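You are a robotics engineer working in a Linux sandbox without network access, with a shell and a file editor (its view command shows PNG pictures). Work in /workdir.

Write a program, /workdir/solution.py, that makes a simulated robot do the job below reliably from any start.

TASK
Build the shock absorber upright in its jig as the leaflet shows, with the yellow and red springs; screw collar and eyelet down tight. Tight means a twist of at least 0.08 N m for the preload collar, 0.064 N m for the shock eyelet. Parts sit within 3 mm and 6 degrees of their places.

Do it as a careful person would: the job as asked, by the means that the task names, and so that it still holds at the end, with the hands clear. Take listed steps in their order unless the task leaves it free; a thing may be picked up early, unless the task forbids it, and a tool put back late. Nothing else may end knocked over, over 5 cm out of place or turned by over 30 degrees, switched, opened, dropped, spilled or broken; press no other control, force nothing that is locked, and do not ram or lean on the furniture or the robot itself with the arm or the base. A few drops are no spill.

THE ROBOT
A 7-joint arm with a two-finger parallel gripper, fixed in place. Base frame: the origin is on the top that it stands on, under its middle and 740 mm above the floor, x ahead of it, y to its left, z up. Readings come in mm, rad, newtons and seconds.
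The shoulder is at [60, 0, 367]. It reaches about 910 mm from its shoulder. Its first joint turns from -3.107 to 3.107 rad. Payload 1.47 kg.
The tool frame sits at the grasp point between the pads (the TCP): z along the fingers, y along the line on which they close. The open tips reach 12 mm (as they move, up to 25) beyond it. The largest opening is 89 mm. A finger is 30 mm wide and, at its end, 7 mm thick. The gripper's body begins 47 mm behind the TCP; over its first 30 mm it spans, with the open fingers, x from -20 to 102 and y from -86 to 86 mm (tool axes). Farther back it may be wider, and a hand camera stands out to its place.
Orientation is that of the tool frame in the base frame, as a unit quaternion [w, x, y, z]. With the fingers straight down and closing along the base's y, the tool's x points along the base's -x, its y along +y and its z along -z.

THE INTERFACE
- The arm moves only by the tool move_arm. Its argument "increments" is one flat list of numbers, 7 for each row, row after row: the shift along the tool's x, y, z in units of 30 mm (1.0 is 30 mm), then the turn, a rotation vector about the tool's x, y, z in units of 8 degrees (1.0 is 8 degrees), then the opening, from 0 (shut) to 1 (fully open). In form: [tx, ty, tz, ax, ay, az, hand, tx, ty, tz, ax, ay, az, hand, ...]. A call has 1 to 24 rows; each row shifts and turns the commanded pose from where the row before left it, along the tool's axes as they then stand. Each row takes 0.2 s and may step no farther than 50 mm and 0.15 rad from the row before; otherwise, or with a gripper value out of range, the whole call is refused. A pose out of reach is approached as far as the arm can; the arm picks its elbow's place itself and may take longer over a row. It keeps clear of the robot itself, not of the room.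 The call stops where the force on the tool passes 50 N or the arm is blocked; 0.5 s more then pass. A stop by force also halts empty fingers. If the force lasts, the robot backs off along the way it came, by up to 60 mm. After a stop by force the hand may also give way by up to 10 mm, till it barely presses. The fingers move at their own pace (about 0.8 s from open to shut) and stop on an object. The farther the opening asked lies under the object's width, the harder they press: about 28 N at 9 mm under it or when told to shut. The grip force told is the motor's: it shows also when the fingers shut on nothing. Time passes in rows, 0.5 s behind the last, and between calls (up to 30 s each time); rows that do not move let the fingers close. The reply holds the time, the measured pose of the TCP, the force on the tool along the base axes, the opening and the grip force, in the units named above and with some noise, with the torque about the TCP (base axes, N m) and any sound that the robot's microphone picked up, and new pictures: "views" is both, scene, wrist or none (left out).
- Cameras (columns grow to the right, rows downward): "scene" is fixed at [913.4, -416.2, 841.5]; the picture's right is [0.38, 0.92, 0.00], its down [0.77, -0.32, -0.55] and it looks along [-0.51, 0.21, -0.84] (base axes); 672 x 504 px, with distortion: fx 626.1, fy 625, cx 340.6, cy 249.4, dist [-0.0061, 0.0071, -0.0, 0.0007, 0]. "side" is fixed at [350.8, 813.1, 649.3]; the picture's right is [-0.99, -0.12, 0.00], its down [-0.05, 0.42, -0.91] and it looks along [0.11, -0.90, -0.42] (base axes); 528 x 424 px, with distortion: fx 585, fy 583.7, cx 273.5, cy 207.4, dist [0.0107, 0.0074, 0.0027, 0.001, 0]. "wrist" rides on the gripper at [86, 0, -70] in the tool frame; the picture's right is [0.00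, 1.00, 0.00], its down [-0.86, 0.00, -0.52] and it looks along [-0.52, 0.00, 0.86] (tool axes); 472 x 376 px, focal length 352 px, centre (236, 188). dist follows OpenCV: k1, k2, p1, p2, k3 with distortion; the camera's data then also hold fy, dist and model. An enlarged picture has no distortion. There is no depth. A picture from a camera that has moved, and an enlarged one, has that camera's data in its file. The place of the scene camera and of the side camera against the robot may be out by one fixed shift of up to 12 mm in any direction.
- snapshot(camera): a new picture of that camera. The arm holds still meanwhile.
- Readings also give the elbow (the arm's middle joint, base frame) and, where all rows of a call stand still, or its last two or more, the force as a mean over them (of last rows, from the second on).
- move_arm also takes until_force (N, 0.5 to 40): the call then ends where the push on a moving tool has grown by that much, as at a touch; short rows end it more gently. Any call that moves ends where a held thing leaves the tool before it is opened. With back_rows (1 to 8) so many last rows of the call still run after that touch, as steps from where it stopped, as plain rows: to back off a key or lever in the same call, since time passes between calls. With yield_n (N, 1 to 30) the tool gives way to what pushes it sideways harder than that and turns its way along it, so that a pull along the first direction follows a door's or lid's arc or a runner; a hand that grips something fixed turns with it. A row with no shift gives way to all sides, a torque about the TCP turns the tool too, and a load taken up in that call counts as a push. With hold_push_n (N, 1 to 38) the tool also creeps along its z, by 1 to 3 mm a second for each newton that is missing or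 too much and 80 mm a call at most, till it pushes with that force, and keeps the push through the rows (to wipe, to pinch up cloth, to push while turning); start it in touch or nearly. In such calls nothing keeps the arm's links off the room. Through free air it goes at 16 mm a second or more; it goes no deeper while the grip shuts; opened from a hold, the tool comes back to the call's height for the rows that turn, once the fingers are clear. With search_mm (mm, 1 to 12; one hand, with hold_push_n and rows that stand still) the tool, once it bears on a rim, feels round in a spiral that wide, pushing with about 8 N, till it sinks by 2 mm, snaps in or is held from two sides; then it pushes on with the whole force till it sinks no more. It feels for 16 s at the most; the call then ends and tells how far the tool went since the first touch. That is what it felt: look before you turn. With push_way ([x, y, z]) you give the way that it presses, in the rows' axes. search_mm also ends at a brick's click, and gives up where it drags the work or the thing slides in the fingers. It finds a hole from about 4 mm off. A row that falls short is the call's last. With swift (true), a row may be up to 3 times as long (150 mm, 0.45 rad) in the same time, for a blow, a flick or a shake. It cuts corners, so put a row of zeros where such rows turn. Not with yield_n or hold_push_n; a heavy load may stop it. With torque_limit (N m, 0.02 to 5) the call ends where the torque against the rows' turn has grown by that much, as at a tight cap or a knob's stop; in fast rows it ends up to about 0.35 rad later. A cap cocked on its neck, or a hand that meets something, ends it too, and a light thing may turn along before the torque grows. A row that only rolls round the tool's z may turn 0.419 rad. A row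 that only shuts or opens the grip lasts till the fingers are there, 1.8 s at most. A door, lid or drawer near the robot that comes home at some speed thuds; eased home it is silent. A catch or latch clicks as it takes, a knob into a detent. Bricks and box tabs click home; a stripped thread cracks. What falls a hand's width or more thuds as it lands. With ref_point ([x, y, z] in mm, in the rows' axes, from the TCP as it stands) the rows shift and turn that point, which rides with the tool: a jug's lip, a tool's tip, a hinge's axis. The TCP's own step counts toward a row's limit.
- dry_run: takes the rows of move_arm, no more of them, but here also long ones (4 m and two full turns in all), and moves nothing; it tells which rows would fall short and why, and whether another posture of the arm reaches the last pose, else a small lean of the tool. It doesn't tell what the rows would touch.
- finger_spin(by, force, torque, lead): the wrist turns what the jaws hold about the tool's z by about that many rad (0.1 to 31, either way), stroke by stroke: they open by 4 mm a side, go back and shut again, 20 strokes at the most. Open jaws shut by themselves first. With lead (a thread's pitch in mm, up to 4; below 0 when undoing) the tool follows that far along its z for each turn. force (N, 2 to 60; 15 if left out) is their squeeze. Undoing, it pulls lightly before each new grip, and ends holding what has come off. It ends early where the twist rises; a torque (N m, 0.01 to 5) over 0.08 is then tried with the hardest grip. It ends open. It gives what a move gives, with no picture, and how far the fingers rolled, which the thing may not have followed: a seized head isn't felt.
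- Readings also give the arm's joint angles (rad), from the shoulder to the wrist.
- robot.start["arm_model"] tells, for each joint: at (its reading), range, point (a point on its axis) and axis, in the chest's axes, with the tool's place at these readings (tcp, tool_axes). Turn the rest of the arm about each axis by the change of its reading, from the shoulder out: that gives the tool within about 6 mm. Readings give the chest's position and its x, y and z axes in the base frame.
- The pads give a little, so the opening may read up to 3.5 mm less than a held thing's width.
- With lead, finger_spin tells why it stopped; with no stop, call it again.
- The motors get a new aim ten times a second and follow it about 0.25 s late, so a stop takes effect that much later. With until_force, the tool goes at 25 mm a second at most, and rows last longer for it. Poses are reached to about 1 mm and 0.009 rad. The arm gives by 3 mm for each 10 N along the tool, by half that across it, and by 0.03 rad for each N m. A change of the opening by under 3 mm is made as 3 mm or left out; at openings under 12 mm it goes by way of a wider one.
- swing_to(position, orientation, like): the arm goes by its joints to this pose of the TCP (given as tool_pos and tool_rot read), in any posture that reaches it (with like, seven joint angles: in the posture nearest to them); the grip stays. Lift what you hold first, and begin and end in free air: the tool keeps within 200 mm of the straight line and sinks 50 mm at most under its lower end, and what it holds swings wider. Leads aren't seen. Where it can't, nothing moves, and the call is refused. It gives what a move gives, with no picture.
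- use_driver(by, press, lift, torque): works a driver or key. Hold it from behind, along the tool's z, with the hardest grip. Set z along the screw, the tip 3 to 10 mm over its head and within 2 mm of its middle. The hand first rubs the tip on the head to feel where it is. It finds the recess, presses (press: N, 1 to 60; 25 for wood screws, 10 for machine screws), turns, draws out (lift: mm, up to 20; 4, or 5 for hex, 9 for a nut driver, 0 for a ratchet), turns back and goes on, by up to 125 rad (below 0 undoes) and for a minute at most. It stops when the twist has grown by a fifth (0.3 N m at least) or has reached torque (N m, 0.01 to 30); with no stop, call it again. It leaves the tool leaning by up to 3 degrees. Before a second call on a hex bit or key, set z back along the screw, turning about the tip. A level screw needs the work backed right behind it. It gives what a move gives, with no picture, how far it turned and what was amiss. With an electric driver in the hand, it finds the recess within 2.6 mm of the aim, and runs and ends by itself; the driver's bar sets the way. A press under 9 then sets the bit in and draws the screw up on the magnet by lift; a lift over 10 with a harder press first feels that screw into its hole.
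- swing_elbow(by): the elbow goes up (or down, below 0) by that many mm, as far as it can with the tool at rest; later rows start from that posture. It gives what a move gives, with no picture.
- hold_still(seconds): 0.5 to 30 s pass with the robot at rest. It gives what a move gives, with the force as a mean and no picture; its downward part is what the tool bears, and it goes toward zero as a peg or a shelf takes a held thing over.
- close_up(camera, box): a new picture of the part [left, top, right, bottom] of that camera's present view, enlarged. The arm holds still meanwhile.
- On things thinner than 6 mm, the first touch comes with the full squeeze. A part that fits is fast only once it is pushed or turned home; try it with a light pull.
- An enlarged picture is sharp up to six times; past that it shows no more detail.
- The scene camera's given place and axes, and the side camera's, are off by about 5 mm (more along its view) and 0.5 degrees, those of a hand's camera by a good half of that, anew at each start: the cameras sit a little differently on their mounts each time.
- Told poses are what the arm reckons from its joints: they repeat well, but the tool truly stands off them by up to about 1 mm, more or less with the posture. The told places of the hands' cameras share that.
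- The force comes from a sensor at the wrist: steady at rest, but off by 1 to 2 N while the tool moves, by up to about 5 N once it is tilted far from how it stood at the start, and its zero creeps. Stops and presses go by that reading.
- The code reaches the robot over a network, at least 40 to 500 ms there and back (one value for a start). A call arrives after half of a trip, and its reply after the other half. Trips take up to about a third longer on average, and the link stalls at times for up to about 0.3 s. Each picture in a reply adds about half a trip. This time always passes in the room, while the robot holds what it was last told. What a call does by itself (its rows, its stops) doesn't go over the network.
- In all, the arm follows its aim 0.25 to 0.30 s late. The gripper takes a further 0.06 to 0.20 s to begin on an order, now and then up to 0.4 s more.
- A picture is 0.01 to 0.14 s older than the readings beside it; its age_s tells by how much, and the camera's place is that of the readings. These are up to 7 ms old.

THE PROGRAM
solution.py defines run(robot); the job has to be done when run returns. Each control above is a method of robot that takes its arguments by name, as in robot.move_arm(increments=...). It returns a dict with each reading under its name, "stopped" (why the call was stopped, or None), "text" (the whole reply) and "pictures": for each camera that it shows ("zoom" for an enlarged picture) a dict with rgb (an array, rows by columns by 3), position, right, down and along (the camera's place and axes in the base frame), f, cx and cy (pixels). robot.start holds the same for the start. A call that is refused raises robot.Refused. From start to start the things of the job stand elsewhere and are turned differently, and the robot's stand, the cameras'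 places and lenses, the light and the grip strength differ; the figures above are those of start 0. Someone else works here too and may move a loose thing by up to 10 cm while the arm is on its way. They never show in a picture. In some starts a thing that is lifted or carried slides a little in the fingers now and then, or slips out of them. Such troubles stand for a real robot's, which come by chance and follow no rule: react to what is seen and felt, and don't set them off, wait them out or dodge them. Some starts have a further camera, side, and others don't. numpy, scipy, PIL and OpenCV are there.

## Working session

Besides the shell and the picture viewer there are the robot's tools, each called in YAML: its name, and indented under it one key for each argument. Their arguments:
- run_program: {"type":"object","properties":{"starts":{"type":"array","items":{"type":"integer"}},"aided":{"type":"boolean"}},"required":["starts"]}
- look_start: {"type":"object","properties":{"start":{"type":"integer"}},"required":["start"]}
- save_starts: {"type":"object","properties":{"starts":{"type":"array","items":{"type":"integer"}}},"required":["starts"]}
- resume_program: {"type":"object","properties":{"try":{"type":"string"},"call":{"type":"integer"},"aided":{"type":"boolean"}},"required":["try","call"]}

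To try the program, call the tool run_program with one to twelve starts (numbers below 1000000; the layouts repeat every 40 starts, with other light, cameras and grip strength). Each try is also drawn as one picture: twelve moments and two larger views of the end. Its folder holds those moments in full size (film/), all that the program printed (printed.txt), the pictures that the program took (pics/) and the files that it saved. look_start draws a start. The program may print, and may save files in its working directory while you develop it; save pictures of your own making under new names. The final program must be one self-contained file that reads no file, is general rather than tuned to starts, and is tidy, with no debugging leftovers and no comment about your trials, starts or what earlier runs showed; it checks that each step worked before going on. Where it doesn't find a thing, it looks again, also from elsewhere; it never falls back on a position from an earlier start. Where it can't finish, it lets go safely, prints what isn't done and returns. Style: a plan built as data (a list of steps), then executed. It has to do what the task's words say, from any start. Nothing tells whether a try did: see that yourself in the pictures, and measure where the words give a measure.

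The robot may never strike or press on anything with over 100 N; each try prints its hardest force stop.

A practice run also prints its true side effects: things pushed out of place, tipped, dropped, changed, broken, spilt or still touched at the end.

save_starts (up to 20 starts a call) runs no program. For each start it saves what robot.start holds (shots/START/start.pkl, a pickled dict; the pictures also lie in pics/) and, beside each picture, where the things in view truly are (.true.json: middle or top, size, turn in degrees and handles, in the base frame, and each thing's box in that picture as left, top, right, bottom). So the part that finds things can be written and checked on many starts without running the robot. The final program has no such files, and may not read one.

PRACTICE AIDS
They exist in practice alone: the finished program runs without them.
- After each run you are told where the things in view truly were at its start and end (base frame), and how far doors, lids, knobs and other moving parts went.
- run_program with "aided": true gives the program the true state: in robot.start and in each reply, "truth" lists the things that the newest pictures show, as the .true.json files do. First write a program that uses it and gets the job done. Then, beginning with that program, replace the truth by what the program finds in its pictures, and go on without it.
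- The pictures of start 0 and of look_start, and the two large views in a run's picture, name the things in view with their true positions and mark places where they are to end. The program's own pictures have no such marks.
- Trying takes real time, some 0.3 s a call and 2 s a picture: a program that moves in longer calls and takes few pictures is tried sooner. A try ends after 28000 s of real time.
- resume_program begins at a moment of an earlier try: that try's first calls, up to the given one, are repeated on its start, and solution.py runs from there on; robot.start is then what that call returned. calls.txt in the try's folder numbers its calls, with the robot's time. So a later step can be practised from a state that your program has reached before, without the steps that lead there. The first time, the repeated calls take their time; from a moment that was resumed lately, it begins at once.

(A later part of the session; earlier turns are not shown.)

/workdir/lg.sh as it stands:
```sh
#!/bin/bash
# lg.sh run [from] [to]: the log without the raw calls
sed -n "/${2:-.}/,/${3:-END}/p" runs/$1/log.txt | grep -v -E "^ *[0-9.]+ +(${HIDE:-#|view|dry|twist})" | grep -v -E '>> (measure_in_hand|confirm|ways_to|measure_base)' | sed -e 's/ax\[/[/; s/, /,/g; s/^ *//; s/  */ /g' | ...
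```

run_program:
  starts: [160,161,163,164,166,167,168,169,170,171,173,176]
  aided: true

```text
start 160: the program ran to its end; ended at 1609 s after 1028 calls; force stops 0; side effects: none; picture: runs/042_start160/film.png
truly, at the start (base frame, mm): shock body middle [611.0, -348.0, 26.0], turned -135.0 degrees; short spring middle [549.0, -159.0, 22.0], turned 127.0 degrees; spring coupler middle [521.0, -379.0, 15.0], turned 79.0 degrees; long red spring middle [282.0, -91.0, 43.0], turned 162.0 degrees; spring cup middle [402.0, -98.0, 15.0], turned 169.0 degrees; preload collar middle [220.0, -268.0, 15.0], turned -121.0 degrees; shock eyelet middle [540.0, -220.0, 14.0], turned -114.0 degrees; long green spring middle [240.0, -170.0, 43.0], turned 135.0 degrees
truly, at the end (base frame, mm): shock body middle [408.0, -300.0, 115.0], turned 132.0 degrees; short spring middle [408.0, -300.0, 87.0], turned 82.0 degrees; spring coupler middle [408.0, -300.0, 107.0], turned 62.0 degrees; long red spring middle [409.0, -300.0, 145.0], turned 164.0 degrees; spring cup middle [408.0, -300.0, 182.0], turned 139.0 degrees; preload collar middle [408.0, -300.0, 67.0], turned 106.0 degrees; shock eyelet middle [232.0, -416.0, 15.0], turned 120.0 degrees; shock jig middle [408.0, -300.0, 28.0], turned 135.0 degrees; shock kit board middle [432.0, -276.0, 12.0], turned 135.0 degrees; long green spring middle [241.0, -170.0, 43.0], turned 135.0 degrees; shock leaflet middle [150.0, -481.0, 133.0], turned 128.0 degrees
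{'eyelet': 'swing', 'collar': 'above'}
Trouble: the collar slipped out of the fingers.
Trouble: the collar slipped out of the fingers.
Trouble: the cup slipped out of the fingers.
Trouble: the eyelet slipped out of the fingers.
Trouble: the eyelet slipped out of the fingers.
Trouble: the eyelet slipped out of the fingers.
Trouble: there is no room to grip the eyelet.
Trouble: there is no room to grip the eyelet.
Trouble: there is no room to grip the eyelet.
Trouble: there is no room to grip the eyelet.
Not done: put the eyelet on; screw the eyelet down tight; take the hand away.

start 161: the program ran to its end; ended at 1791 s after 982 calls; force stops 0; side effects: none; picture: runs/042_start161/film.png
truly, at the start (base frame, mm): shock body middle [678.0, 186.0, 26.0], turned -90.0 degrees; short spring middle [415.0, 274.0, 22.0], turned -87.0 degrees; spring coupler middle [519.0, -21.0, 15.0], turned -38.0 degrees; long red spring middle [295.0, -12.0, 43.0], turned 62.0 degrees; spring cup middle [334.0, 251.0, 15.0], turned -134.0 degrees; preload collar middle [764.0, 254.0, 15.0], turned -180.0 degrees; shock eyelet middle [422.0, 15.0, 14.0], turned 43.0 degrees; shock jig middle [500.0, 75.0, 28.0], turned 180.0 degrees; shock kit board middle [500.0, 110.0, 12.0], turned 180.0 degrees; long green spring middle [290.0, 50.0, 43.0], turned 180.0 degrees; shock leaflet middle [517.0, -211.0, 133.0], turned 176.0 degrees
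truly, at the end (base frame, mm): shock body middle [500.0, 76.0, 115.0], turned 174.0 degrees; short spring middle [499.0, 77.0, 86.0], turned -124.0 degrees; spring coupler middle [499.0, 76.0, 107.0], turned -39.0 degrees; long red spring middle [498.0, 77.0, 145.0], turned 44.0 degrees; spring cup middle [499.0, 76.0, 182.0], turned -180.0 degrees; preload collar middle [500.0, 76.0, 67.0], turned -105.0 degrees; shock eyelet middle [500.0, 76.0, 207.0], turned 176.0 degrees; shock jig middle [500.0, 76.0, 28.0], turned 177.0 degrees; shock kit board middle [500.0, 110.0, 12.0], turned 180.0 degrees; long green spring middle [290.0, 50.0, 43.0], turned 180.0 degrees; shock leaflet middle [517.0, -211.0, 133.0], turned 176.0 degrees
{'eyelet': 'swing', 'collar': 'swing'}
Trouble: the collar slipped out of the fingers.
Trouble: the eyelet slipped out of the fingers.
Trouble: the eyelet slipped out of the fingers.
Trouble: the eyelet slipped out of the fingers.
The shock absorber is built.

start 163: the program ran to its end; ended at 2385 s after 1409 calls; force stops 0; side effects: none; picture: runs/042_start163/film.png
truly, at the start (base frame, mm): shock body middle [578.0, 136.0, 26.0], turned -90.0 degrees; short spring middle [518.0, -102.0, 22.0], turned 75.0 degrees; spring coupler middle [280.0, 73.0, 15.0], turned 159.0 degrees; long red spring middle [444.0, 188.0, 43.0], turned -83.0 degrees; spring cup middle [269.0, -43.0, 15.0], turned -46.0 degrees; preload collar middle [321.0, 200.0, 15.0], turned -41.0 degrees; shock eyelet middle [166.0, 219.0, 10.0], turned 58.0 degrees; shock leaflet middle [416.0, -253.0, 133.0], turned -177.0 degrees; shock jig middle [400.0, 25.0, 28.0], turned 180.0 degrees; shock kit board middle [400.0, 60.0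, 12.0], turned 180.0 degrees; long green spring middle [190.0, 0.0, 43.0], turned 180.0 degrees
truly, at the end (base frame, mm): shock body middle [400.0, 26.0, 115.0], turned 176.0 degrees; short spring middle [400.0, 26.0, 87.0], turned 89.0 degrees; spring coupler middle [400.0, 26.0, 107.0], turned 174.0 degrees; long red spring middle [401.0, 26.0, 145.0], turned -116.0 degrees; spring cup middle [401.0, 26.0, 182.0], turned -64.0 degrees; preload collar middle [400.0, 26.0, 67.0], turned -137.0 degrees; shock eyelet middle [400.0, 26.0, 207.0], turned -2.0 degrees; shock jig middle [400.0, 26.0, 28.0], turned 179.0 degrees; shock kit board middle [400.0, 60.0, 12.0], turned 180.0 degrees; shock leaflet middle [416.0, -253.0, 133.0], turned -177.0 degrees; long green spring middle [190.0, 0.0, 43.0], turned 180.0 degrees
{'eyelet': 'swing', 'body': 'swing'}
Trouble: the body slipped out of the fingers.
Trouble: the eyelet slipped out of the fingers.
Trouble: the eyelet slipped out of the fingers.
Trouble: the eyelet slipped out of the fingers.
Trouble: the arm finds no way to get there.
Trouble: the arm finds no way to get there.
Trouble: the eyelet slipped out of the fingers.
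The shock absorber is built.

start 164: the program ran to its end; ended at 1726 s after 1111 calls; force stops 0; side effects: none; picture: runs/042_start164/film.png
truly, at the start (base frame, mm): shock body middle [678.0, 136.0, 26.0], turned -90.0 degrees; short spring middle [608.0, 225.0, 22.0], turned -148.0 degrees; spring coupler middle [564.0, -103.0, 11.0], turned -34.0 degrees; long red spring middle [695.0, -78.0, 43.0], turned 80.0 degrees; spring cup middle [368.0, 51.0, 15.0], turned 123.0 degrees; preload collar middle [650.0, 46.0, 15.0], turned -171.0 degrees; shock eyelet middle [448.0, 223.0, 8.0], turned 61.0 degrees; long green spring middle [290.0, 0.0, 43.0], turned 180.0 degrees; shock jig middle [500.0, 25.0, 28.0], turned 180.0 degrees; shock kit board middle [500.0, 60.0, 12.0], turned 180.0 degrees; shock leaflet middle [540.0, -289.0, 133.0], turned -178.0 degrees
truly, at the end (base frame, mm): shock body middle [499.0, 25.0, 115.0], turned 174.0 degrees; short spring middle [500.0, 26.0, 87.0], turned 154.0 degrees; spring coupler middle [499.0, 25.0, 107.0], turned -48.0 degrees; long red spring middle [499.0, 25.0, 145.0], turned 118.0 degrees; spring cup middle [499.0, 25.0, 182.0], turned 157.0 degrees; preload collar middle [499.0, 25.0, 67.0], turned 156.0 degrees; shock eyelet middle [499.0, 25.0, 207.0], turned -179.0 degrees; shock jig middle [499.0, 25.0, 28.0], turned 176.0 degrees; shock kit board middle [500.0, 60.0, 12.0], turned 180.0 degrees; shock leaflet middle [540.0, -289.0, 133.0], turned -178.0 degrees; long green spring middle [290.0, 0.0, 43.0], turned 180.0 degrees
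{'eyelet': 'swing', 'cup': 'swing'}
Trouble: the cup slipped out of the fingers.
Trouble: the eyelet slipped out of the fingers.
Trouble: the eyelet slipped out of the fingers.
Trouble: the eyelet slipped out of the fingers.
Trouble: the eyelet slipped out of the fingers.
The shock absorber is built.

start 166: the program ran to its end; ended at 585 s after 331 calls; force stops 0; side effects: none; picture: runs/042_start166/film.png
truly, at the start (base frame, mm): shock body middle [678.0, 136.0, 26.0], turned -90.0 degrees; short spring middle [642.0, -42.0, 26.0], turned -178.0 degrees; spring coupler middle [369.0, 67.0, 15.0], turned -50.0 degrees; long red spring middle [386.0, -44.0, 43.0], turned 126.0 degrees; spring cup middle [382.0, 200.0, 15.0], turned -78.0 degrees; preload collar middle [448.0, 201.0, 15.0], turned 50.0 degrees; shock eyelet middle [555.0, 175.0, 14.0], turned -27.0 degrees; shock jig middle [500.0, 25.0, 28.0], turned 180.0 degrees; shock leaflet middle [489.0, -225.0, 133.0], turned -177.0 degrees; shock kit board middle [500.0, 60.0, 12.0], turned 180.0 degrees; long green spring middle [290.0, 0.0, 43.0], turned 180.0 degrees
truly, at the end (base frame, mm): shock body middle [363.0, 81.0, 21.0], turned -22.0 degrees; short spring middle [642.0, -42.0, 26.0], turned -178.0 degrees; spring coupler middle [330.0, 75.0, 15.0], turned -64.0 degrees; long red spring middle [386.0, -44.0, 43.0], turned 126.0 degrees; spring cup middle [382.0, 200.0, 15.0], turned -78.0 degrees; preload collar middle [448.0, 201.0, 15.0], turned 50.0 degrees; shock eyelet middle [555.0, 175.0, 14.0], turned -27.0 degrees; shock jig middle [500.0, 25.0, 28.0], turned 180.0 degrees; shock kit board middle [500.0, 60.0, 12.0], turned 180.0 degrees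; long green spring middle [290.0, 0.0, 43.0], turned 180.0 degrees; shock leaflet middle [489.0, -225.0, 133.0], turned -177.0 degrees
{'eyelet': 'swing', 'body': 'above'}
Trouble: the body does not sit in the fingers as it should.
Trouble: the body slipped out of the fingers.
Trouble: there is no room to grip the body.
Trouble: there is no room to grip the body.
Trouble: there is no room to grip the body.
Trouble: there is no room to grip the body.
Trouble: there is no room to grip the body.
Not done: stand the body in the jig; put the preload collar on; screw the preload collar down tight; put the yellow spring on; put the spring coupler on; put the red spring on; put the spring cup on; see how the jig is turned; put the eyelet on; screw the eyelet down tight; take the hand away.

start 167: the program ran to its end; ended at 1724 s after 1094 calls; force stops 0; side effects: none; picture: runs/042_start167/film.png
truly, at the start (base frame, mm): shock body middle [628.0, 236.0, 26.0], turned -90.0 degrees; short spring middle [630.0, 13.0, 26.0], turned -22.0 degrees; spring coupler middle [428.0, 284.0, 15.0], turned 99.0 degrees; long red spring middle [266.0, 299.0, 43.0], turned -175.0 degrees; spring cup middle [308.0, 32.0, 15.0], turned 102.0 degrees; preload collar middle [546.0, 100.0, 15.0], turned 36.0 degrees; shock eyelet middle [272.0, 213.0, 14.0], turned 49.0 degrees; shock kit board middle [450.0, 160.0, 12.0], turned 180.0 degrees; shock jig middle [450.0, 125.0, 28.0], turned 180.0 degrees; long green spring middle [240.0, 100.0, 43.0], turned 180.0 degrees
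truly, at the end (base frame, mm): shock body middle [450.0, 125.0, 115.0], turned 175.0 degrees; short spring middle [449.0, 125.0, 87.0], turned -36.0 degrees; spring coupler middle [449.0, 125.0, 107.0], turned 109.0 degrees; long red spring middle [448.0, 126.0, 145.0], turned 158.0 degrees; spring cup middle [449.0, 125.0, 182.0], turned 176.0 degrees; preload collar middle [450.0, 125.0, 67.0], turned 44.0 degrees; shock eyelet middle [450.0, 125.0, 207.0], turned -3.0 degrees; shock jig middle [450.0, 125.0, 28.0], turned 178.0 degrees; shock kit board middle [450.0, 160.0, 12.0], turned 180.0 degrees; long green spring middle [240.0, 100.0, 43.0], turned 180.0 degrees; shock leaflet middle [371.0, -166.0, 133.0], turned 173.0 degrees
{'eyelet': 'swing', 'coupler': 'above'}
Trouble: the coupler slipped out of the fingers.
Trouble: the eyelet slipped out of the fingers.
Trouble: the eyelet slipped out of the fingers.
Trouble: the eyelet slipped out of the fingers.
Trouble: the eyelet slipped out of the fingers.
The shock absorber is built.

start 168: the program ran to its end; ended at 1987 s after 1060 calls; force stops 0; side effects: none; picture: runs/042_start168/film.png
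truly, at the start (base frame, mm): shock body middle [678.0, 286.0, 26.0], turned -90.0 degrees; short spring middle [646.0, 339.0, 26.0], turned 12.0 degrees; spring coupler middle [375.0, 214.0, 15.0], turned -176.0 degrees; long red spring middle [432.0, 17.0, 36.0], turned 171.0 degrees; spring cup middle [555.0, 348.0, 15.0], turned -70.0 degrees; preload collar middle [496.0, 85.0, 15.0], turned -97.0 degrees; shock eyelet middle [339.0, 393.0, 6.0], turned -90.0 degrees; long green spring middle [290.0, 150.0, 43.0], turned 180.0 degrees; shock kit board middle [500.0, 210.0, 12.0], turned 180.0 degrees; shock jig middle [500.0, 175.0, 28.0], turned 180.0 degrees
truly, at the end (base frame, mm): shock body middle [499.0, 176.0, 115.0], turned 177.0 degrees; short spring middle [499.0, 176.0, 87.0], turned -28.0 degrees; spring coupler middle [499.0, 176.0, 107.0], turned 164.0 degrees; long red spring middle [499.0, 177.0, 145.0], turned 83.0 degrees; spring cup middle [499.0, 176.0, 182.0], turned -58.0 degrees; preload collar middle [499.0, 176.0, 67.0], turned -77.0 degrees; shock eyelet middle [499.0, 176.0, 207.0], turned 178.0 degrees; shock jig middle [500.0, 176.0, 28.0], turned 179.0 degrees; shock kit board middle [500.0, 210.0, 12.0], turned 180.0 degrees; shock leaflet middle [568.0, -91.0, 133.0], turned -179.0 degrees; long green spring middle [290.0, 150.0, 43.0], turned 180.0 degrees
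{'eyelet': 'swing', 'collar': 'above'}
Trouble: the fingers did not close on the collar as they should.
Trouble: the collar slipped out of the fingers.
Trouble: the eyelet slipped out of the fingers.
Trouble: the eyelet slipped out of the fingers.
Trouble: the eyelet slipped out of the fingers.
Trouble: the eyelet slipped out of the fingers.
The shock absorber is built.

start 169: the program ran to its end; ended at 2037 s after 1297 calls; force stops 0; side effects: shock cup on the floor; picture: runs/042_start169/film.png
truly, at the start (base frame, mm): shock body middle [678.0, 186.0, 26.0], turned -90.0 degrees; short spring middle [730.0, 13.0, 26.0], turned 149.0 degrees; spring coupler middle [661.0, 6.0, 15.0], turned -169.0 degrees; long red spring middle [395.0, -73.0, 24.0], turned -129.0 degrees; spring cup middle [451.0, 257.0, 15.0], turned 54.0 degrees; preload collar middle [491.0, -19.0, 15.0], turned 53.0 degrees; shock eyelet middle [553.0, -12.0, 14.0], turned 106.0 degrees; long green spring middle [290.0, 50.0, 43.0], turned 180.0 degrees
truly, at the end (base frame, mm): shock body middle [499.0, 76.0, 115.0], turned 176.0 degrees; short spring middle [499.0, 76.0, 87.0], turned 114.0 degrees; spring coupler middle [500.0, 76.0, 107.0], turned 161.0 degrees; long red spring middle [500.0, 76.0, 145.0], turned 105.0 degrees; spring cup middle [1176.0, 746.0, -721.0], turned -139.0 degrees; preload collar middle [499.0, 76.0, 67.0], turned 46.0 degrees; shock eyelet middle [553.0, -11.0, 14.0], turned 106.0 degrees; shock kit board middle [500.0, 110.0, 12.0], turned 180.0 degrees; shock jig middle [499.0, 76.0, 28.0], turned 179.0 degrees
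{'eyelet': 'swing', 'cup': 'swing'}
Trouble: the fingers did not close on the yellow spring as they should.
Trouble: the cup slipped out of the fingers.
Trouble: the cup is nowhere to be seen.
Trouble: the cup is nowhere to be seen.
Trouble: the cup is nowhere to be seen.
Trouble: the cup is nowhere to be seen.
Trouble: the cup is nowhere to be seen.
Trouble: the cup is nowhere to be seen.
Not done: put the spring cup on; see how the jig is turned; put the eyelet on; screw the eyelet down tight; take the hand away.

start 170: the program ran to its end; ended at 1476 s after 1020 calls; force stops 0; side effects: none; picture: runs/042_start170/film.png
truly, at the start (base frame, mm): shock body middle [678.0, 286.0, 26.0], turned -90.0 degrees; short spring middle [649.0, 48.0, 22.0], turned 29.0 degrees; spring coupler middle [507.0, 67.0, 15.0], turned 63.0 degrees; long red spring middle [535.0, 320.0, 43.0], turned -29.0 degrees; spring cup middle [240.0, 279.0, 15.0], turned 6.0 degrees; preload collar middle [689.0, 348.0, 15.0], turned 27.0 degrees; shock eyelet middle [481.0, 341.0, 14.0], turned 13.0 degrees; long green spring middle [290.0, 150.0, 43.0], turned -180.0 degrees; shock jig middle [500.0, 175.0, 28.0], turned 180.0 degrees; shock kit board middle [500.0, 210.0, 12.0], turned 180.0 degrees; shock leaflet middle [565.0, -132.0, 133.0], turned -177.0 degrees
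truly, at the end (base frame, mm): shock body middle [500.0, 176.0, 115.0], turned 177.0 degrees; short spring middle [500.0, 176.0, 87.0], turned 23.0 degrees; spring coupler middle [501.0, 177.0, 107.0], turned 64.0 degrees; long red spring middle [501.0, 177.0, 145.0], turned -31.0 degrees; spring cup middle [501.0, 176.0, 182.0], turned -66.0 degrees; preload collar middle [500.0, 176.0, 67.0], turned 53.0 degrees; shock eyelet middle [561.0, 208.0, 14.0], turned 99.0 degrees; shock jig middle [500.0, 176.0, 28.0], turned 180.0 degrees; shock kit board middle [500.0, 210.0, 12.0], turned 180.0 degrees; long green spring middle [290.0, 150.0, 43.0], turned 180.0 degrees; shock leaflet middle [565.0, -132.0, 133.0], turned -177.0 degrees
{'eyelet': 'swing', 'cup': 'above'}
Trouble: the yellow spring slipped out of the fingers.
Trouble: the cup slipped out of the fingers.
Trouble: the eyelet slipped out of the fingers.
Trouble: the eyelet slipped out of the fingers.
Trouble: the eyelet slipped out of the fingers.
Trouble: the eyelet slipped out of the fingers.
Trouble: there is no room to grip the eyelet.
Trouble: there is no room to grip the eyelet.
Trouble: there is no room to grip the eyelet.
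Not done: put the eyelet on; screw the eyelet down tight; take the hand away.

start 171: the program ran to its end; ended at 1643 s after 1035 calls; force stops 0; side effects: none; picture: runs/042_start171/film.png
truly, at the start (base frame, mm): shock body middle [678.0, 86.0, 26.0], turned -90.0 degrees; short spring middle [395.0, -131.0, 26.0], turned 151.0 degrees; spring coupler middle [689.0, -100.0, 15.0], turned 127.0 degrees; long red spring middle [264.0, 81.0, 43.0], turned -129.0 degrees; spring cup middle [305.0, -125.0, 15.0], turned 56.0 degrees; preload collar middle [500.0, 132.0, 15.0], turned -127.0 degrees; shock eyelet middle [433.0, 174.0, 6.0], turned -79.0 degrees; shock jig middle [500.0, -25.0, 28.0], turned 180.0 degrees; shock kit board middle [500.0, 10.0, 12.0], turned 180.0 degrees; long green spring middle [290.0, -50.0, 43.0], turned 180.0 degrees; shock leaflet middle [391.0, -308.0, 133.0], turned 176.0 degrees
truly, at the end (base frame, mm): shock body middle [500.0, -24.0, 115.0], turned 177.0 degrees; short spring middle [500.0, -24.0, 87.0], turned -167.0 degrees; spring coupler middle [500.0, -23.0, 107.0], turned 97.0 degrees; long red spring middle [499.0, -24.0, 145.0], turned -122.0 degrees; spring cup middle [499.0, -24.0, 182.0], turned 147.0 degrees; preload collar middle [500.0, -24.0, 67.0], turned -165.0 degrees; shock eyelet middle [669.0, -88.0, 17.0], turned -45.0 degrees; shock jig middle [500.0, -24.0, 28.0], turned 179.0 degrees; shock kit board middle [500.0, 10.0, 12.0], turned 180.0 degrees; shock leaflet middle [391.0, -308.0, 133.0], turned 176.0 degrees
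{'eyelet': 'swing', 'cup': 'swing'}
Trouble: the cup slipped out of the fingers.
Trouble: the eyelet slipped out of the fingers.
Trouble: the arm finds no way to get there.
Trouble: the arm finds no way to get there.
Trouble: the arm finds no way to get there.
Trouble: the arm finds no way to get there.
Trouble: the arm finds no way to get there.
Trouble: the arm finds no way to get there.
Not done: put the eyelet on; screw the eyelet down tight; take the hand away.

start 173: the program ran to its end; ended at 1827 s after 1140 calls; force stops 0; side effects: none; picture: runs/042_start173/film.png
truly, at the start (base frame, mm): shock body middle [628.0, 186.0, 26.0], turned -90.0 degrees; short spring middle [681.0, 50.0, 26.0], turned 52.0 degrees; spring coupler middle [607.0, 265.0, 13.0], turned -78.0 degrees; long red spring middle [350.0, 22.0, 43.0], turned -40.0 degrees; spring cup middle [536.0, 267.0, 12.0], turned 120.0 degrees; preload collar middle [659.0, 124.0, 15.0], turned 154.0 degrees; shock eyelet middle [432.0, 244.0, 14.0], turned 80.0 degrees; shock leaflet middle [357.0, -215.0, 133.0], turned 169.0 degrees; shock jig middle [450.0, 75.0, 28.0], turned 180.0 degrees; shock kit board middle [450.0, 110.0, 12.0], turned 180.0 degrees; long green spring middle [240.0, 50.0, 43.0], turned 180.0 degrees
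truly, at the end (base frame, mm): shock body middle [450.0, 76.0, 115.0], turned 177.0 degrees; short spring middle [449.0, 76.0, 87.0], turned 29.0 degrees; spring coupler middle [449.0, 76.0, 107.0], turned -51.0 degrees; long red spring middle [450.0, 76.0, 145.0], turned -60.0 degrees; spring cup middle [449.0, 76.0, 182.0], turned 127.0 degrees; preload collar middle [450.0, 76.0, 67.0], turned 179.0 degrees; shock eyelet middle [421.0, -28.0, 14.0], turned 96.0 degrees; shock jig middle [450.0, 76.0, 28.0], turned 180.0 degrees; shock kit board middle [450.0, 110.0, 12.0], turned 180.0 degrees; shock leaflet middle [357.0, -215.0, 133.0], turned 169.0 degrees; long green spring middle [240.0, 50.0, 43.0], turned 180.0 degrees
{'eyelet': 'swing', 'collar': 'above'}
Trouble: the fingers did not close on the collar as they should.
Trouble: the collar slipped out of the fingers.
Trouble: the yellow spring slipped out of the fingers.
Trouble: the eyelet slipped out of the fingers.
Trouble: the eyelet slipped out of the fingers.
Trouble: the eyelet slipped out of the fingers.
Trouble: the eyelet is nowhere to be seen.
Trouble: the eyelet slipped out of the fingers.
Trouble: the eyelet is nowhere to be seen.
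Trouble: the eyelet slipped out of the fingers.
Not done: put the eyelet on; screw the eyelet down tight; take the hand away.

start 176: the program ran to its end; ended at 1935 s after 1248 calls; force stops 0; side effects: none; picture: runs/042_start176/film.png
truly, at the start (base frame, mm): shock body middle [678.0, 236.0, 26.0], turned -90.0 degrees; short spring middle [581.0, 23.0, 26.0], turned 91.0 degrees; spring coupler middle [756.0, 317.0, 12.0], turned 147.0 degrees; long red spring middle [396.0, 63.0, 43.0], turned -163.0 degrees; spring cup middle [343.0, 185.0, 15.0], turned -54.0 degrees; preload collar middle [670.0, 308.0, 15.0], turned 19.0 degrees; shock eyelet middle [269.0, 189.0, 14.0], turned -116.0 degrees; shock kit board middle [500.0, 160.0, 12.0], turned 180.0 degrees; long green spring middle [290.0, 100.0, 43.0], turned 180.0 degrees; shock jig middle [500.0, 125.0, 28.0], turned 180.0 degrees
truly, at the end (base frame, mm): shock body middle [500.0, 125.0, 115.0], turned 176.0 degrees; short spring middle [500.0, 125.0, 87.0], turned 90.0 degrees; spring coupler middle [500.0, 126.0, 107.0], turned -159.0 degrees; long red spring middle [499.0, 126.0, 145.0], turned -179.0 degrees; spring cup middle [500.0, 125.0, 182.0], turned -90.0 degrees; preload collar middle [500.0, 125.0, 67.0], turned -30.0 degrees; shock eyelet middle [500.0, 125.0, 207.0], turned 178.0 degrees; shock jig middle [500.0, 125.0, 28.0], turned 179.0 degrees; shock kit board middle [500.0, 160.0, 12.0], turned 180.0 degrees; long green spring middle [290.0, 100.0, 43.0], turned 180.0 degrees; shock leaflet middle [390.0, -144.0, 133.0], turned 179.0 degrees
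{'eyelet': 'swing', 'body': 'swing'}
Trouble: the body slipped out of the fingers.
Trouble: the body does not go down on to its seat.
Trouble: the fingers did not close on the red spring as they should.
Trouble: the eyelet slipped out of the fingers.
Trouble: the eyelet slipped out of the fingers.
Trouble: the eyelet slipped out of the fingers.
Trouble: the eyelet slipped out of the fingers.
The shock absorber is built.
```

```bash
cd /workdir; W=190 ./lg.sh 042_start166 'pick:body' 'no room' | grep -v -E "rec (green|red|yellow|collar|cup|eyelet|jig)" | head -50
```

```text
103.1 >> pick:body
112.3 entered cost 3.31 of 15 last [688.6,136.0,38.8] [0.741,-0.004,-0.672] yaw-0.3 x [0.67,-0.0,0.74] [(0.0,42),39.8]
113.6 fit body 0.68 [677.7,135.9,25.8] [-1.0,0.004,0.003] yaw88.5 d [-0.39,-0.15,0.0] r [0.0,-0.01,0.09] TRUE [678.0,136.0,26.0] tilt90 yaw-90.0
123.8 fit body 0.74 [-16.3,-0.3,1.4] [-0.663,-0.006,-0.749] yaw-10.3 d [-0.19,-0.3,-0.08] r [-0.12,-0.38,0.27] TRUE [679.0,136.0,101.0] tilt90 yaw-90.0
123.8 best body 0.77 [-17.9,-0.2,3.4] [-0.684,-0.003,-0.729] yaw-6.2 1.0s
123.8 >> put_on:body
133.0 entered cost 0.41 of 2 last [513.1,22.6,104.5] [-0.656,0.098,-0.749] yaw-7.8 x [0.74,-0.1,-0.66] []
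138.5 best jig 0.82 [499.8,24.4,28.1] [0.001,0.001,1.0] yaw179.8 0.6s
140.4 !! INJECTED drop body [515.9,17.0,150.8]
144.0 fit body 0.23 [-13.9,-0.1,4.8] [-0.621,-0.01,-0.783] yaw-10.1 d [2.43,0.25,3.44] r [-0.3,-3.11,0.03] TRUE [500.0,24.0,115.0] tilt0 yaw179.0
144.0 best body 0.36 [-12.7,1.4,12.3] [-0.872,-0.02,-0.488] yaw-47.6 1.0s
144.0 !! measure_in_hand the body does not sit in the fingers as it should
144.0 !! put_on the body does not sit in the fingers as it should
144.0 !! assemble the body does not sit in the fingers as it should
144.0 >> recover:
148.1 !! recover the body slipped out of the fingers
148.1 >> recover:
151.9 >> survey:
176.4 rec body 0.64 [363.5,81.8,20.4] [0.336,0.941,-0.032] yaw-21.8 5.4s TRUE [363.0,81.0,21.0] tilt93 yaw-22.0
176.4 rec body 0.34 [349.5,42.4,24.4] [-0.319,-0.916,0.243] yaw111.2 5.4s TRUE [363.0,81.0,21.0] tilt93 yaw-22.0
176.4 rec coupler 0.19 [372.2,67.8,20.5] [-0.269,0.324,0.907] yaw6.0 1.0s TRUE [330.0,75.0,15.0] tilt0 yaw-64.0
176.4 rec coupler 0.63 [329.7,75.2,13.7] [0.098,-0.052,0.994] yaw0.0 0.9s TRUE [330.0,75.0,15.0] tilt0 yaw-64.0
176.4 rec coupler 0.29 [562.9,-107.1,15.5] [-0.126,0.424,0.897] yaw1.7 0.7s TRUE [330.0,75.0,15.0] tilt0 yaw-64.0
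176.4 >> search:body
176.4 rec body 0.64 [363.5,81.8,20.4] [0.336,0.941,-0.032] yaw-21.8 5.3s TRUE [363.0,81.0,21.0] tilt93 yaw-22.0
212.4 rec body 0.61 [363.2,81.9,20.2] [0.338,0.94,-0.049] yaw-22.1 1.0s TRUE [363.0,81.0,21.0] tilt93 yaw-22.0
212.4 >> search:collar
222.7 >> search:coupler
222.7 rec coupler 0.65 [329.8,75.2,13.8] [0.098,-0.055,0.994] yaw0.4 0.9s TRUE [330.0,75.0,15.0] tilt0 yaw-64.0
232.1 rec coupler 0.82 [329.9,75.4,14.8] [-0.013,0.001,1.0] yaw0.0 0.8s TRUE [330.0,75.0,15.0] tilt0 yaw-64.0
232.1 >> check_stack:
232.1 >> assemble:body
240.4 rec body 0.61 [363.3,81.4,19.1] [0.338,0.939,-0.056] yaw-22.8 0.9s TRUE [363.0,81.0,21.0] tilt93 yaw-22.0
248.1 options 0 1.2s
248.1 options 0 1.2s
248.1 >> pick:body
248.1 !! pick there is no room to grip the body
327.9 >> pick:body
327.9 !! pick there is no room to grip the body
409.9 >> pick:body
409.9 !! pick there is no room to grip the body
492.6 >> pick:body
492.6 !! pick there is no room to grip the body
580.4 >> pick:body
580.4 !! pick there is no room to grip the body
```

```bash
cd /workdir && for s in 171 163; do echo == $s; grep -n -B14 "arm finds no way" runs/042_start$s/log.txt | sed -e 's/F \[.*w / /' | cut -c1-190 | head -24; done; echo == 173; grep -E "INJECTED|!! |rec eyelet|entered|left the" runs/042_start173/log.txt | awk '$1>1050' | sed -e 's/ax\[/[/; s/, /,/g; s/^ *//; s/  */ /g' | cut -c1-170 | head -70
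```

```text
== 171
997-1092.1    view 127 pick:eyelet
998-1092.1  fit eyelet 0.79 [619.9, 127.8, 17.7] ax[0.874, -0.459, 0.16] yaw-32.0 d [0.16, 0.52, 0.0] r [0.0, 0.0, 0.0]  TRUE [620.0, 128.0, 17.0] tilt81 yaw-27.0
999-1095.8    #686 move_ 13 {'until_force': 7} [630.3, 122.9, 59.3]  26.1 q [-0.22, 0.83, 0.49, 1.8, -0.86, 0.62, -1.82]   
1000-1098.2    #687 move_ 8 {'until_force': 7} [629.7, 122.8, 45.2]  26.1 q [-0.2, 0.86, 0.47, 1.79, -0.88, 0.6, -1.81]   
1001-1099.7    #688 move_ 2  [629.8, 122.7, 45.2]  9.9 q [-0.21, 0.86, 0.48, 1.78, -0.87, 0.61, -1.82]   
1002-1101.1    #689 move_ 3  [629.7, 123.2, 57.6]  9.9 q [-0.22, 0.84, 0.5, 1.79, -0.86, 0.62, -1.83]   
1003-1102.8    #690 move_ 5  [630.0, 122.9, 120.5]  9.9 q [-0.28, 0.7, 0.58, 1.83, -0.76, 0.71, -1.9]   
1004-1102.8 >> measure_in_hand:
1005-1102.8    view 128 measure_in_hand:
1006-1102.8  fit eyelet 0.86 [15.6, 0.0, 25.6] ax[-0.999, -0.008, 0.038] yaw10.9 d [0.38, 0.0, 0.21] r [-0.47, 2.47, 0.33]  TRUE [621.0, 129.0, 92.0] tilt81 yaw-16.0
1007-1102.8  best eyelet 0.87 [16.2, 0.0, 24.9] ax[-0.998, -0.008, 0.057] yaw6.3 0.7s
1008-1102.8 >> put_on:eyelet
1009-1102.8 >> make_room:
1010-1102.8  made room False
1011:1102.8 !! put_on the arm finds no way to get there
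1012:1102.8 !! assemble the arm finds no way to get there
--
1092-1200.0    view 143 pick:eyelet
1093-1200.0  fit eyelet 0.79 [647.5, -88.7, 17.6] ax[0.707, -0.691, 0.154] yaw149.3 d [-0.07, -0.0, 0.0] r [0.01, -0.0, -0.0]  TRUE [648.0, -88.0, 17.0] tilt81 yaw-45.0
1094-1203.8    #753 move_ 13 {'until_force': 7} [656.4, -98.5, 52.9]  26.1 q [-0.24, 0.8, 0.09, 1.78, -0.28, 0.43, -2.31]   
1095-1205.9    #754 move_ 7 {'until_force': 7} [656.7, -99.1, 39.3]  26.1 q [-0.24, 0.83, 0.08, 1.77, -0.29, 0.41, -2.3]   
1096-1207.7    #755 move_ 2  [656.7, -98.8, 38.4]  9.9 q [-0.24, 0.83, 0.08, 1.77, -0.29, 0.41, -2.3]   
1097-1209.0    #756 move_ 3  [655.6, -98.5, 49.8]  9.9 q [-0.24, 0.8, 0.09, 1.78, -0.29, 0.42, -2.3]   
1098-1210.9    #757 move_ 5  [656.8, -99.0, 114.0]  9.9 q [-0.27, 0.66, 0.13, 1.81, -0.27, 0.54, -2.33]   
== 163
1324-1598.5    #940 swing 0  [160.8, 96.6, 475.1]  53.6 q [1.18, -0.63, -0.49, 2.17, -3.02, -1.61, 0.84]   
1325-1601.1    #941 swing 0  [159.1, 97.9, 476.2]  53.6 q [1.03, -0.59, -0.43, 2.17, -2.97, -1.62, 2.31]   
1326-1603.4    #942 swing 0  [202.9, 38.9, 111.8]  53.6 q [0.76, 0.13, -0.65, 2.75, -2.89, -0.44, 1.51]   
1327-1604.4    #943 move_ 1  [203.2, 39.2, 111.9]  53.6 q [0.76, 0.13, -0.65, 2.75, -2.89, -0.44, 1.51]   
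1328-1604.4    dry row 3 (row 3: the arm would meet the robot's body; short by 7.0 mm and 0.0 rad; no clear posture reaches the last pose from here; it does with the tool turned by [0.017, 0
1329-1605.6    #945 swing 0  [203.8, 38.6, 114.4]  53.6 q [0.77, 0.12, -0.66, 2.75, -2.9, -0.44, 1.52]   
1330-1606.6    #946 move_ 1  [203.8, 38.5, 114.2]  53.6 q [0.77, 0.13, -0.66, 2.75, -2.9, -0.44, 1.53]   
1331-1606.6    dry row 3 (row 3: the arm would meet the robot's body; short by 5.0 mm and 0.0 rad; no clear posture reaches the last pose from here; it does with the tool turned by [0.017, 0
1332-1610.5    #948 swing 0  [160.6, 96.9, 475.7]  53.6 q [1.01, -0.59, -0.42, 2.17, -2.97, -1.62, 2.3]   
1333-1613.2    #949 swing 0  [161.7, 96.3, 475.7]  53.6 q [1.06, -0.6, -0.45, 2.17, -2.99, -1.62, 0.76]   
1334-1615.9    #950 swing 0  [162.4, 96.7, 475.3]  53.6 q [1.06, -0.6, -0.45, 2.17, -2.99, -1.61, -0.81]   
1335-1618.1    #951 swing 0  [203.5, 38.6, 113.9]  53.6 q [0.73, 0.13, -0.62, 2.75, -2.91, -0.44, -1.61]   
1336-1619.1    #952 move_ 1  [203.9, 38.8, 114.0]  53.6 q [0.74, 0.13, -0.62, 2.75, -2.91, -0.44, -1.61]   
1337-1619.1    dry row 3 (row 3: the arm would meet the robot's body; short by 5.0 mm and 0.0 rad; no clear posture reaches the last pose from here; it does with the tool turned by [-0.175, 
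1338:1619.1 !! pick the arm finds no way to get there
1339:1619.1 !! assemble the arm finds no way to get there
--
1453-1778.7    #1047 move_ 1  [204.4, 39.2, 114.1]  53.6 q [0.91, 0.16, -0.83, 2.74, -2.83, -0.46, 1.42]   
1454-1778.7    dry row 3 (row 3: the arm would meet the robot's body; short by 4.0 mm and 0.0 rad; no clear posture reaches the last pose from here; it does with the tool turned by [0.017, 0
1455-1780.1    #1049 swing 0  [203.6, 38.9, 112.1]  53.6 q [0.8, 0.15, -0.72, 2.74, -2.85, -0.45, 1.45]   
1456-1781.0    #1050 move_ 1  [203.6, 38.9, 112.1]  53.6 q [0.8, 0.15, -0.72, 2.74, -2.85, -0.45, 1.45]   
1457-1781.0    dry row 3 (row 3: the arm would meet the robot's body; short by 6.0 mm and 0.0 rad; no clear posture reaches the last pose from here; it does with the tool turned by [0.017, 0
1458-1785.0    #1052 swing 0  [158.9, 97.5, 476.8]  53.6 q [1.06, -0.6, -0.46, 2.17, -2.97, -1.62, 2.33]   
1459-1787.6    #1053 swing 0  [160.5, 97.2, 476.2]  53.6 q [1.19, -0.63, -0.51, 2.16, -3.01, -1.61, 0.84]   
== 173
1056.1 !! INJECTED drop eyelet [443.3,187.9,243.3]
1059.0 !! put_on the eyelet slipped out of the fingers
1059.0 !! assemble the eyelet slipped out of the fingers
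1084.3 rec eyelet 0.84 [405.7,177.5,14.0] [-0.243,-0.967,-0.076] yaw165.7 3.9s TRUE [406.0,177.0,14.0] tilt94 yaw166.0
1124.9 rec eyelet 0.91 [405.8,177.2,14.1] [-0.241,-0.966,-0.092] yaw165.9 3.3s TRUE [406.0,177.0,14.0] tilt94 yaw166.0
1153.7 entered cost 5.97 of 9 last [402.9,167.4,37.1] [0.041,0.084,-0.996] yaw76.0 x [0.24,0.97,0.09] [(1.27,90),37]
1170.8 !! INJECTED drop eyelet [473.9,237.9,272.5]
1173.7 !! put_on the eyelet slipped out of the fingers
1173.7 !! assemble the eyelet slipped out of the fingers
1205.0 rec eyelet 0.82 [484.0,160.2,14.1] [-0.184,0.979,-0.084] yaw-169.2 3.7s TRUE [484.0,160.0,14.0] tilt94 yaw11.0
1237.6 rec eyelet 0.93 [483.7,160.1,14.8] [-0.182,0.98,-0.085] yaw-169.3 3.3s TRUE [484.0,160.0,14.0] tilt94 yaw11.0
1257.8 entered cost 1.39 of 1 last [479.8,176.5,39.7] [0.154,-0.689,-0.709] yaw-81.2 x [0.11,-0.7,0.7] [(0.0,50),37]
1278.5 entered cost 0.33 of 2 last [450.0,49.5,225.9] [-0.058,0.784,-0.618] yaw-97.3 x [-0.08,-0.62,-0.78] []
1286.4 !! INJECTED drop eyelet [450.6,45.0,259.8]
1289.2 !! put_on the eyelet slipped out of the fingers
1289.2 !! assemble the eyelet slipped out of the fingers
1318.1 rec eyelet 0.45 [519.2,-29.7,14.7] [-0.997,-0.018,0.079] yaw-99.3 1.2s TRUE [551.0,-40.0,14.0] tilt123 yaw23.0
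1318.1 rec eyelet 0.65 [562.8,-38.0,22.4] [-0.651,0.495,0.576] yaw15.5 0.9s TRUE [551.0,-40.0,14.0] tilt123 yaw23.0
1318.1 rec eyelet 0.45 [519.2,-29.7,14.7] [-0.997,-0.018,0.079] yaw-99.3 1.2s TRUE [551.0,-40.0,14.0] tilt123 yaw23.0
1337.8 rec eyelet 0.00 [520.9,-27.6,18.7] [0.121,0.937,0.327] yaw-64.8 2.9s TRUE [551.0,-40.0,14.0] tilt123 yaw23.0
1337.8 rec eyelet 0.65 [562.8,-38.0,22.4] [-0.651,0.495,0.576] yaw15.5 1.1s TRUE [551.0,-40.0,14.0] tilt123 yaw23.0
1348.9 rec eyelet 0.37 [558.0,-34.4,11.9] [0.923,-0.185,0.338] yaw-152.5 2.4s TRUE [551.0,-40.0,14.0] tilt123 yaw23.0
1348.9 rec eyelet 0.00 [220.4,44.3,-9.8] [-0.104,0.263,0.959] yaw91.2 3.1s TRUE [551.0,-40.0,14.0] tilt123 yaw23.0
1373.6 rec eyelet 0.00 [218.7,50.2,9.2] [0.946,0.055,0.319] yaw96.7 1.3s TRUE [551.0,-40.0,14.0] tilt123 yaw23.0
1373.6 rec eyelet 0.65 [670.8,250.3,39.0] [-0.989,0.046,-0.14] yaw-145.4 1.1s TRUE [551.0,-40.0,14.0] tilt123 yaw23.0
1387.3 rec eyelet 0.44 [670.9,255.2,29.1] [0.055,0.018,0.998] yaw-2.7 2.6s TRUE [551.0,-40.0,14.0] tilt123 yaw23.0
1396.7 rec eyelet 0.00 [457.0,70.4,216.3] [0.837,-0.456,-0.303] yaw51.4 1.6s TRUE [551.0,-40.0,14.0] tilt123 yaw23.0
1429.2 rec eyelet 0.00 [108.0,-2.0,-3.9] [-0.031,-0.994,-0.1] yaw-9.8 2.2s TRUE [551.0,-40.0,14.0] tilt123 yaw23.0
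1440.5 rec eyelet 0.00 [105.9,-12.9,-7.4] [0.746,0.207,0.633] yaw-83.9 2.5s TRUE [551.0,-40.0,14.0] tilt123 yaw23.0
1440.5 rec eyelet 0.56 [698.1,247.2,17.8] [0.982,0.023,0.188] yaw-53.4 2.1s TRUE [551.0,-40.0,14.0] tilt123 yaw23.0
1459.7 rec eyelet 0.00 [692.6,250.2,21.2] [0.166,-0.23,0.959] yaw87.7 2.6s TRUE [551.0,-40.0,14.0] tilt123 yaw23.0
1459.7 rec eyelet 0.00 [735.2,181.9,11.1] [0.169,-0.154,0.973] yaw87.1 1.0s TRUE [551.0,-40.0,14.0] tilt123 yaw23.0
1472.6 rec eyelet 0.00 [735.0,185.9,16.8] [-0.003,-0.047,0.999] yaw89.7 2.4s TRUE [551.0,-40.0,14.0] tilt123 yaw23.0
1472.6 !! search the eyelet is nowhere to be seen
1472.6 !! survey the eyelet is nowhere to be seen
1472.6 !! recover the eyelet is nowhere to be seen
1504.7 rec eyelet 0.82 [550.5,-39.8,14.6] [0.46,-0.678,-0.573] yaw-157.3 2.1s TRUE [551.0,-40.0,14.0] tilt123 yaw23.0
1535.9 rec eyelet 0.85 [550.6,-39.6,15.3] [0.476,-0.696,-0.538] yaw-156.6 2.1s TRUE [551.0,-40.0,14.0] tilt123 yaw23.0
1558.3 entered cost 4.29 of 7 last [554.1,-61.4,33.8] [0.196,0.258,-0.946] yaw-63.9 x [0.43,-0.89,-0.15] [(1.35,-115),37]
1569.6 #980 move_ 5 [553.9,-62.1,96.6] F [-1.9,-0.2,-1.8] T [0.11,-0.31,-0.07] w 0.0 q [0.25,0.52,-0.44,2.17,1.06,0.58,0.09] stopped in row 5: the held thing left the too
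1569.6 !! pick the eyelet slipped out of the fingers
1569.6 !! assemble the eyelet slipped out of the fingers
1599.5 rec eyelet 0.46 [525.9,-30.2,13.1] [-0.735,-0.314,-0.601] yaw-20.1 1.2s TRUE [527.0,-66.0,6.0] tilt94 yaw33.0
1599.5 rec eyelet 0.67 [521.8,-52.5,20.9] [0.189,0.142,0.972] yaw145.8 0.8s TRUE [527.0,-66.0,6.0] tilt94 yaw33.0
1599.5 rec eyelet 0.46 [525.9,-30.2,13.1] [-0.735,-0.314,-0.601] yaw-20.1 1.1s TRUE [527.0,-66.0,6.0] tilt94 yaw33.0
1619.0 rec eyelet 0.00 [524.0,-36.7,24.1] [0.186,-0.219,0.958] yaw-96.9 2.7s TRUE [527.0,-66.0,6.0] tilt94 yaw33.0
1619.0 rec eyelet 0.67 [521.8,-52.5,20.9] [0.189,0.142,0.972] yaw145.8 1.0s TRUE [527.0,-66.0,6.0] tilt94 yaw33.0
1629.7 rec eyelet 0.46 [521.7,-57.3,17.2] [0.141,-0.158,0.977] yaw126.4 1.9s TRUE [527.0,-66.0,6.0] tilt94 yaw33.0
1629.7 rec eyelet 0.00 [360.0,-129.0,-1.5] [0.561,0.466,0.684] yaw150.4 1.5s TRUE [527.0,-66.0,6.0] tilt94 yaw33.0
1640.9 rec eyelet 0.00 [373.2,-116.2,8.1] [-0.963,0.239,-0.126] yaw-151.4 2.0s TRUE [527.0,-66.0,6.0] tilt94 yaw33.0
1640.9 rec eyelet 0.00 [116.9,-3.8,5.4] [0.051,-0.904,0.424] yaw41.6 1.0s TRUE [527.0,-66.0,6.0] tilt94 yaw33.0
1647.2 rec eyelet 0.44 [114.6,3.5,16.0] [0.603,-0.072,0.795] yaw91.5 1.2s TRUE [527.0,-66.0,6.0] tilt94 yaw33.0
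1657.3 rec eyelet 0.00 [449.9,78.3,211.0] [-0.202,0.006,0.979] yaw15.6 1.4s TRUE [527.0,-66.0,6.0] tilt94 yaw33.0
1687.8 rec eyelet 0.00 [111.3,-14.1,1.1] [-0.01,-0.993,-0.114] yaw-11.1 1.9s TRUE [527.0,-66.0,6.0] tilt94 yaw33.0
1699.4 rec eyelet 0.00 [102.3,-15.3,-12.0] [0.636,0.041,0.771] yaw87.1 1.1s TRUE [527.0,-66.0,6.0] tilt94 yaw33.0
1699.4 rec eyelet 0.00 [698.2,247.1,18.4] [0.97,0.008,0.244] yaw-46.8 2.0s TRUE [527.0,-66.0,6.0] tilt94 yaw33.0
1717.4 rec eyelet 0.42 [698.0,249.4,15.4] [0.95,0.019,0.313] yaw155.9 2.2s TRUE [527.0,-66.0,6.0] tilt94 yaw33.0
1717.4 rec eyelet 0.46 [735.8,183.1,12.5] [-0.132,0.964,-0.231] yaw-134.7 1.0s TRUE [527.0,-66.0,6.0] tilt94 yaw33.0
1731.6 rec eyelet 0.00 [735.2,181.0,16.4] [-0.008,-0.062,0.998] yaw88.9 2.3s TRUE [527.0,-66.0,6.0] tilt94 yaw33.0
1731.6 !! search the eyelet is nowhere to be seen
1731.6 !! survey the eyelet is nowhere to be seen
1731.6 !! recover the eyelet is nowhere to be seen
1762.1 rec eyelet 0.88 [526.6,-65.3,5.8] [0.532,-0.842,-0.09] yaw-147.8 1.5s TRUE [527.0,-66.0,6.0] tilt94 yaw33.0
1791.7 rec eyelet 0.86 [526.6,-64.9,7.2] [0.541,-0.838,-0.069] yaw-147.3 2.1s TRUE [527.0,-66.0,6.0] tilt94 yaw33.0
1806.9 entered cost 0.93 of 2 last [532.0,-74.5,32.9] [-0.242,0.42,-0.875] yaw123.6 x [-0.48,0.73,0.48] [(0.25,65),37]
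1823.1 !! INJECTED drop eyelet [492.0,5.7,245.8]
1826.0 !! put_on the eyelet slipped out of the fingers
1826.0 !! assemble the eyelet slipped out of the fingers
```

```bash
cd /workdir && W=200 ./lg.sh 042_start176 'INJECTED drop body' 'assemble:collar' | grep -v -E "rec (green|red|yellow|collar|cup|eyelet|jig|coupler)" | cut -c1-190 | awk 'NR<16 || NR>36' | head -50
```

```text
118.3 !! INJECTED drop body [706.5,192.7,194.6]
121.2 !! put_on the body slipped out of the fingers
121.2 !! assemble the body slipped out of the fingers
121.2 >> recover:
125.1 >> survey:
147.7 rec body 0.63 [682.1,234.7,25.4] [-1.0,-0.025,-0.007] yaw91.9 5.1s TRUE [683.0,235.0,26.0] tilt90 yaw-88.0
147.7 rec body 0.40 [720.6,235.3,26.8] [0.997,0.01,0.072] yaw-128.3 5.0s TRUE [683.0,235.0,26.0] tilt90 yaw-88.0
147.7 >> search:body
147.7 rec body 0.63 [682.1,234.7,25.4] [-1.0,-0.025,-0.007] yaw91.9 4.9s TRUE [683.0,235.0,26.0] tilt90 yaw-88.0
186.1 rec body 0.64 [682.7,234.6,26.0] [-1.0,-0.025,0.007] yaw91.6 1.0s TRUE [683.0,235.0,26.0] tilt90 yaw-88.0
186.1 >> check_stack:
186.1 >> assemble:body
195.4 rec body 0.64 [682.8,234.4,26.1] [-1.0,-0.025,0.007] yaw91.5 1.0s TRUE [683.0,235.0,26.0] tilt90 yaw-88.0
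203.6 options 9 1.1s
203.6 >> pick:body
268.6 fit body 0.63 [-15.6,0.8,2.0] [-0.693,0.012,-0.721] yaw-106.5 d [-0.38,0.16,-0.39] r [0.12,1.21,-0.17] TRUE [498.0,121.0,140.0] tilt1 yaw-58.0
268.6 best body 0.67 [-18.0,0.5,6.0] [-0.721,0.008,-0.693] yaw-102.9 0.8s
273.4 fit body 0.63 [-15.5,0.6,2.4] [-0.686,0.012,-0.727] yaw-106.7 d [0.13,-0.21,0.37] r [-0.11,-0.54,-0.1] TRUE [500.0,128.0,139.0] tilt1 yaw-58.0
273.4 best body 0.64 [-17.9,0.3,6.2] [-0.718,0.007,-0.696] yaw-105.9 0.8s
278.4 fit body 0.64 [-15.5,0.7,2.5] [-0.691,0.008,-0.723] yaw-106.7 d [-0.05,0.16,0.07] r [-0.3,0.36,-0.0] TRUE [500.0,123.0,139.0] tilt1 yaw-58.0
278.4 best body 0.66 [-17.8,0.6,6.2] [-0.719,0.005,-0.695] yaw-105.6 0.9s
283.2 fit body 0.65 [-15.5,0.8,2.6] [-0.682,0.008,-0.732] yaw-106.8 d [0.02,0.0,0.17] r [0.02,-0.73,0.05] TRUE [498.0,127.0,138.0] tilt2 yaw-58.0
283.2 best body 0.68 [-17.3,0.6,5.3] [-0.704,0.006,-0.71] yaw-105.4 0.9s
287.9 fit body 0.62 [-15.6,0.6,2.7] [-0.69,0.011,-0.724] yaw-106.9 d [-0.08,-0.14,0.09] r [0.03,0.69,-0.24] TRUE [502.0,126.0,139.0] tilt1 yaw-58.0
287.9 best body 0.67 [-17.7,0.4,6.0] [-0.717,0.007,-0.697] yaw-106.3 0.9s
292.6 fit body 0.61 [-15.6,0.5,2.9] [-0.689,0.01,-0.725] yaw-107.0 d [-0.03,-0.08,0.13] r [-0.16,-0.13,-0.1] TRUE [497.0,124.0,139.0] tilt1 yaw-58.0
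292.6 best body 0.62 [-18.4,-0.1,6.9] [-0.728,-0.001,-0.685] yaw-101.9 0.8s
297.3 fit body 0.62 [-15.7,0.5,2.9] [-0.69,0.009,-0.724] yaw-107.0 d [-0.07,-0.03,0.08] r [-0.12,0.13,-0.06] TRUE [497.0,120.0,139.0] tilt1 yaw-59.0
297.3 best body 0.64 [-18.4,-0.1,7.1] [-0.728,-0.001,-0.686] yaw-102.8 0.8s
302.7 fit body 0.63 [-15.8,0.4,2.9] [-0.688,0.007,-0.725] yaw-107.1 d [-0.14,-0.12,-0.08] r [-0.14,-0.16,0.03] TRUE [502.0,130.0,140.0] tilt1 yaw-59.0
302.7 best body 0.65 [-17.3,0.3,5.0] [-0.709,0.006,-0.705] yaw-106.3 0.8s
304.9 !! put_on the body does not go down on to its seat
304.9 !! assemble the body does not go down on to its seat
304.9 >> recover:
307.8 >> set_down:
313.0 entered cost 1.82 of 32 last [542.0,266.0,39.4] [-0.491,0.491,-0.719] yaw135.0 x [-0.51,0.51,0.69] []
320.1 letgo body [549.1,259.9,25.6] [0.708,-0.705,0.04] yaw-133.9 height -89.4
326.1 >> survey:
349.9 rec body 0.64 [549.4,258.8,20.2] [0.711,-0.702,-0.026] yaw46.8 1.1s TRUE [549.0,259.0,20.0] tilt92 yaw47.0
349.9 >> search:coupler
377.8 >> check_stack:
377.8 >> assemble:body
385.4 rec body 0.61 [549.6,258.2,19.3] [0.708,-0.703,-0.063] yaw47.5 0.9s TRUE [549.0,259.0,20.0] tilt92 yaw47.0
392.8 options 1 0.1s
392.8 >> pick:body
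401.3 entered cost 2.25 of 1 last [539.6,268.1,38.5] [-0.557,0.552,-0.621] yaw135.2 x [-0.44,0.44,0.78] [(1.0,42),39.8]
402.5 fit body 0.58 [549.1,259.4,19.3] [0.709,-0.703,-0.063] yaw47.5 d [-0.51,1.19,-0.0] r [-0.01,-0.01,0.01] TRUE [549.0,259.0,20.0] tilt92 yaw47.0
412.5 fit body 0.70 [-23.9,0.1,0.6] [-0.661,-0.002,-0.75] yaw115.1 d [-0.05,0.05,0.01] r [-0.02,-0.45,0.16] TRUE [550.0,259.0,95.0] tilt92 yaw47.0
412.5 best body 0.71 [-25.2,-0.3,2.3] [-0.675,-0.007,-0.737] yaw114.6 0.9s
412.5 >> put_on:body
```

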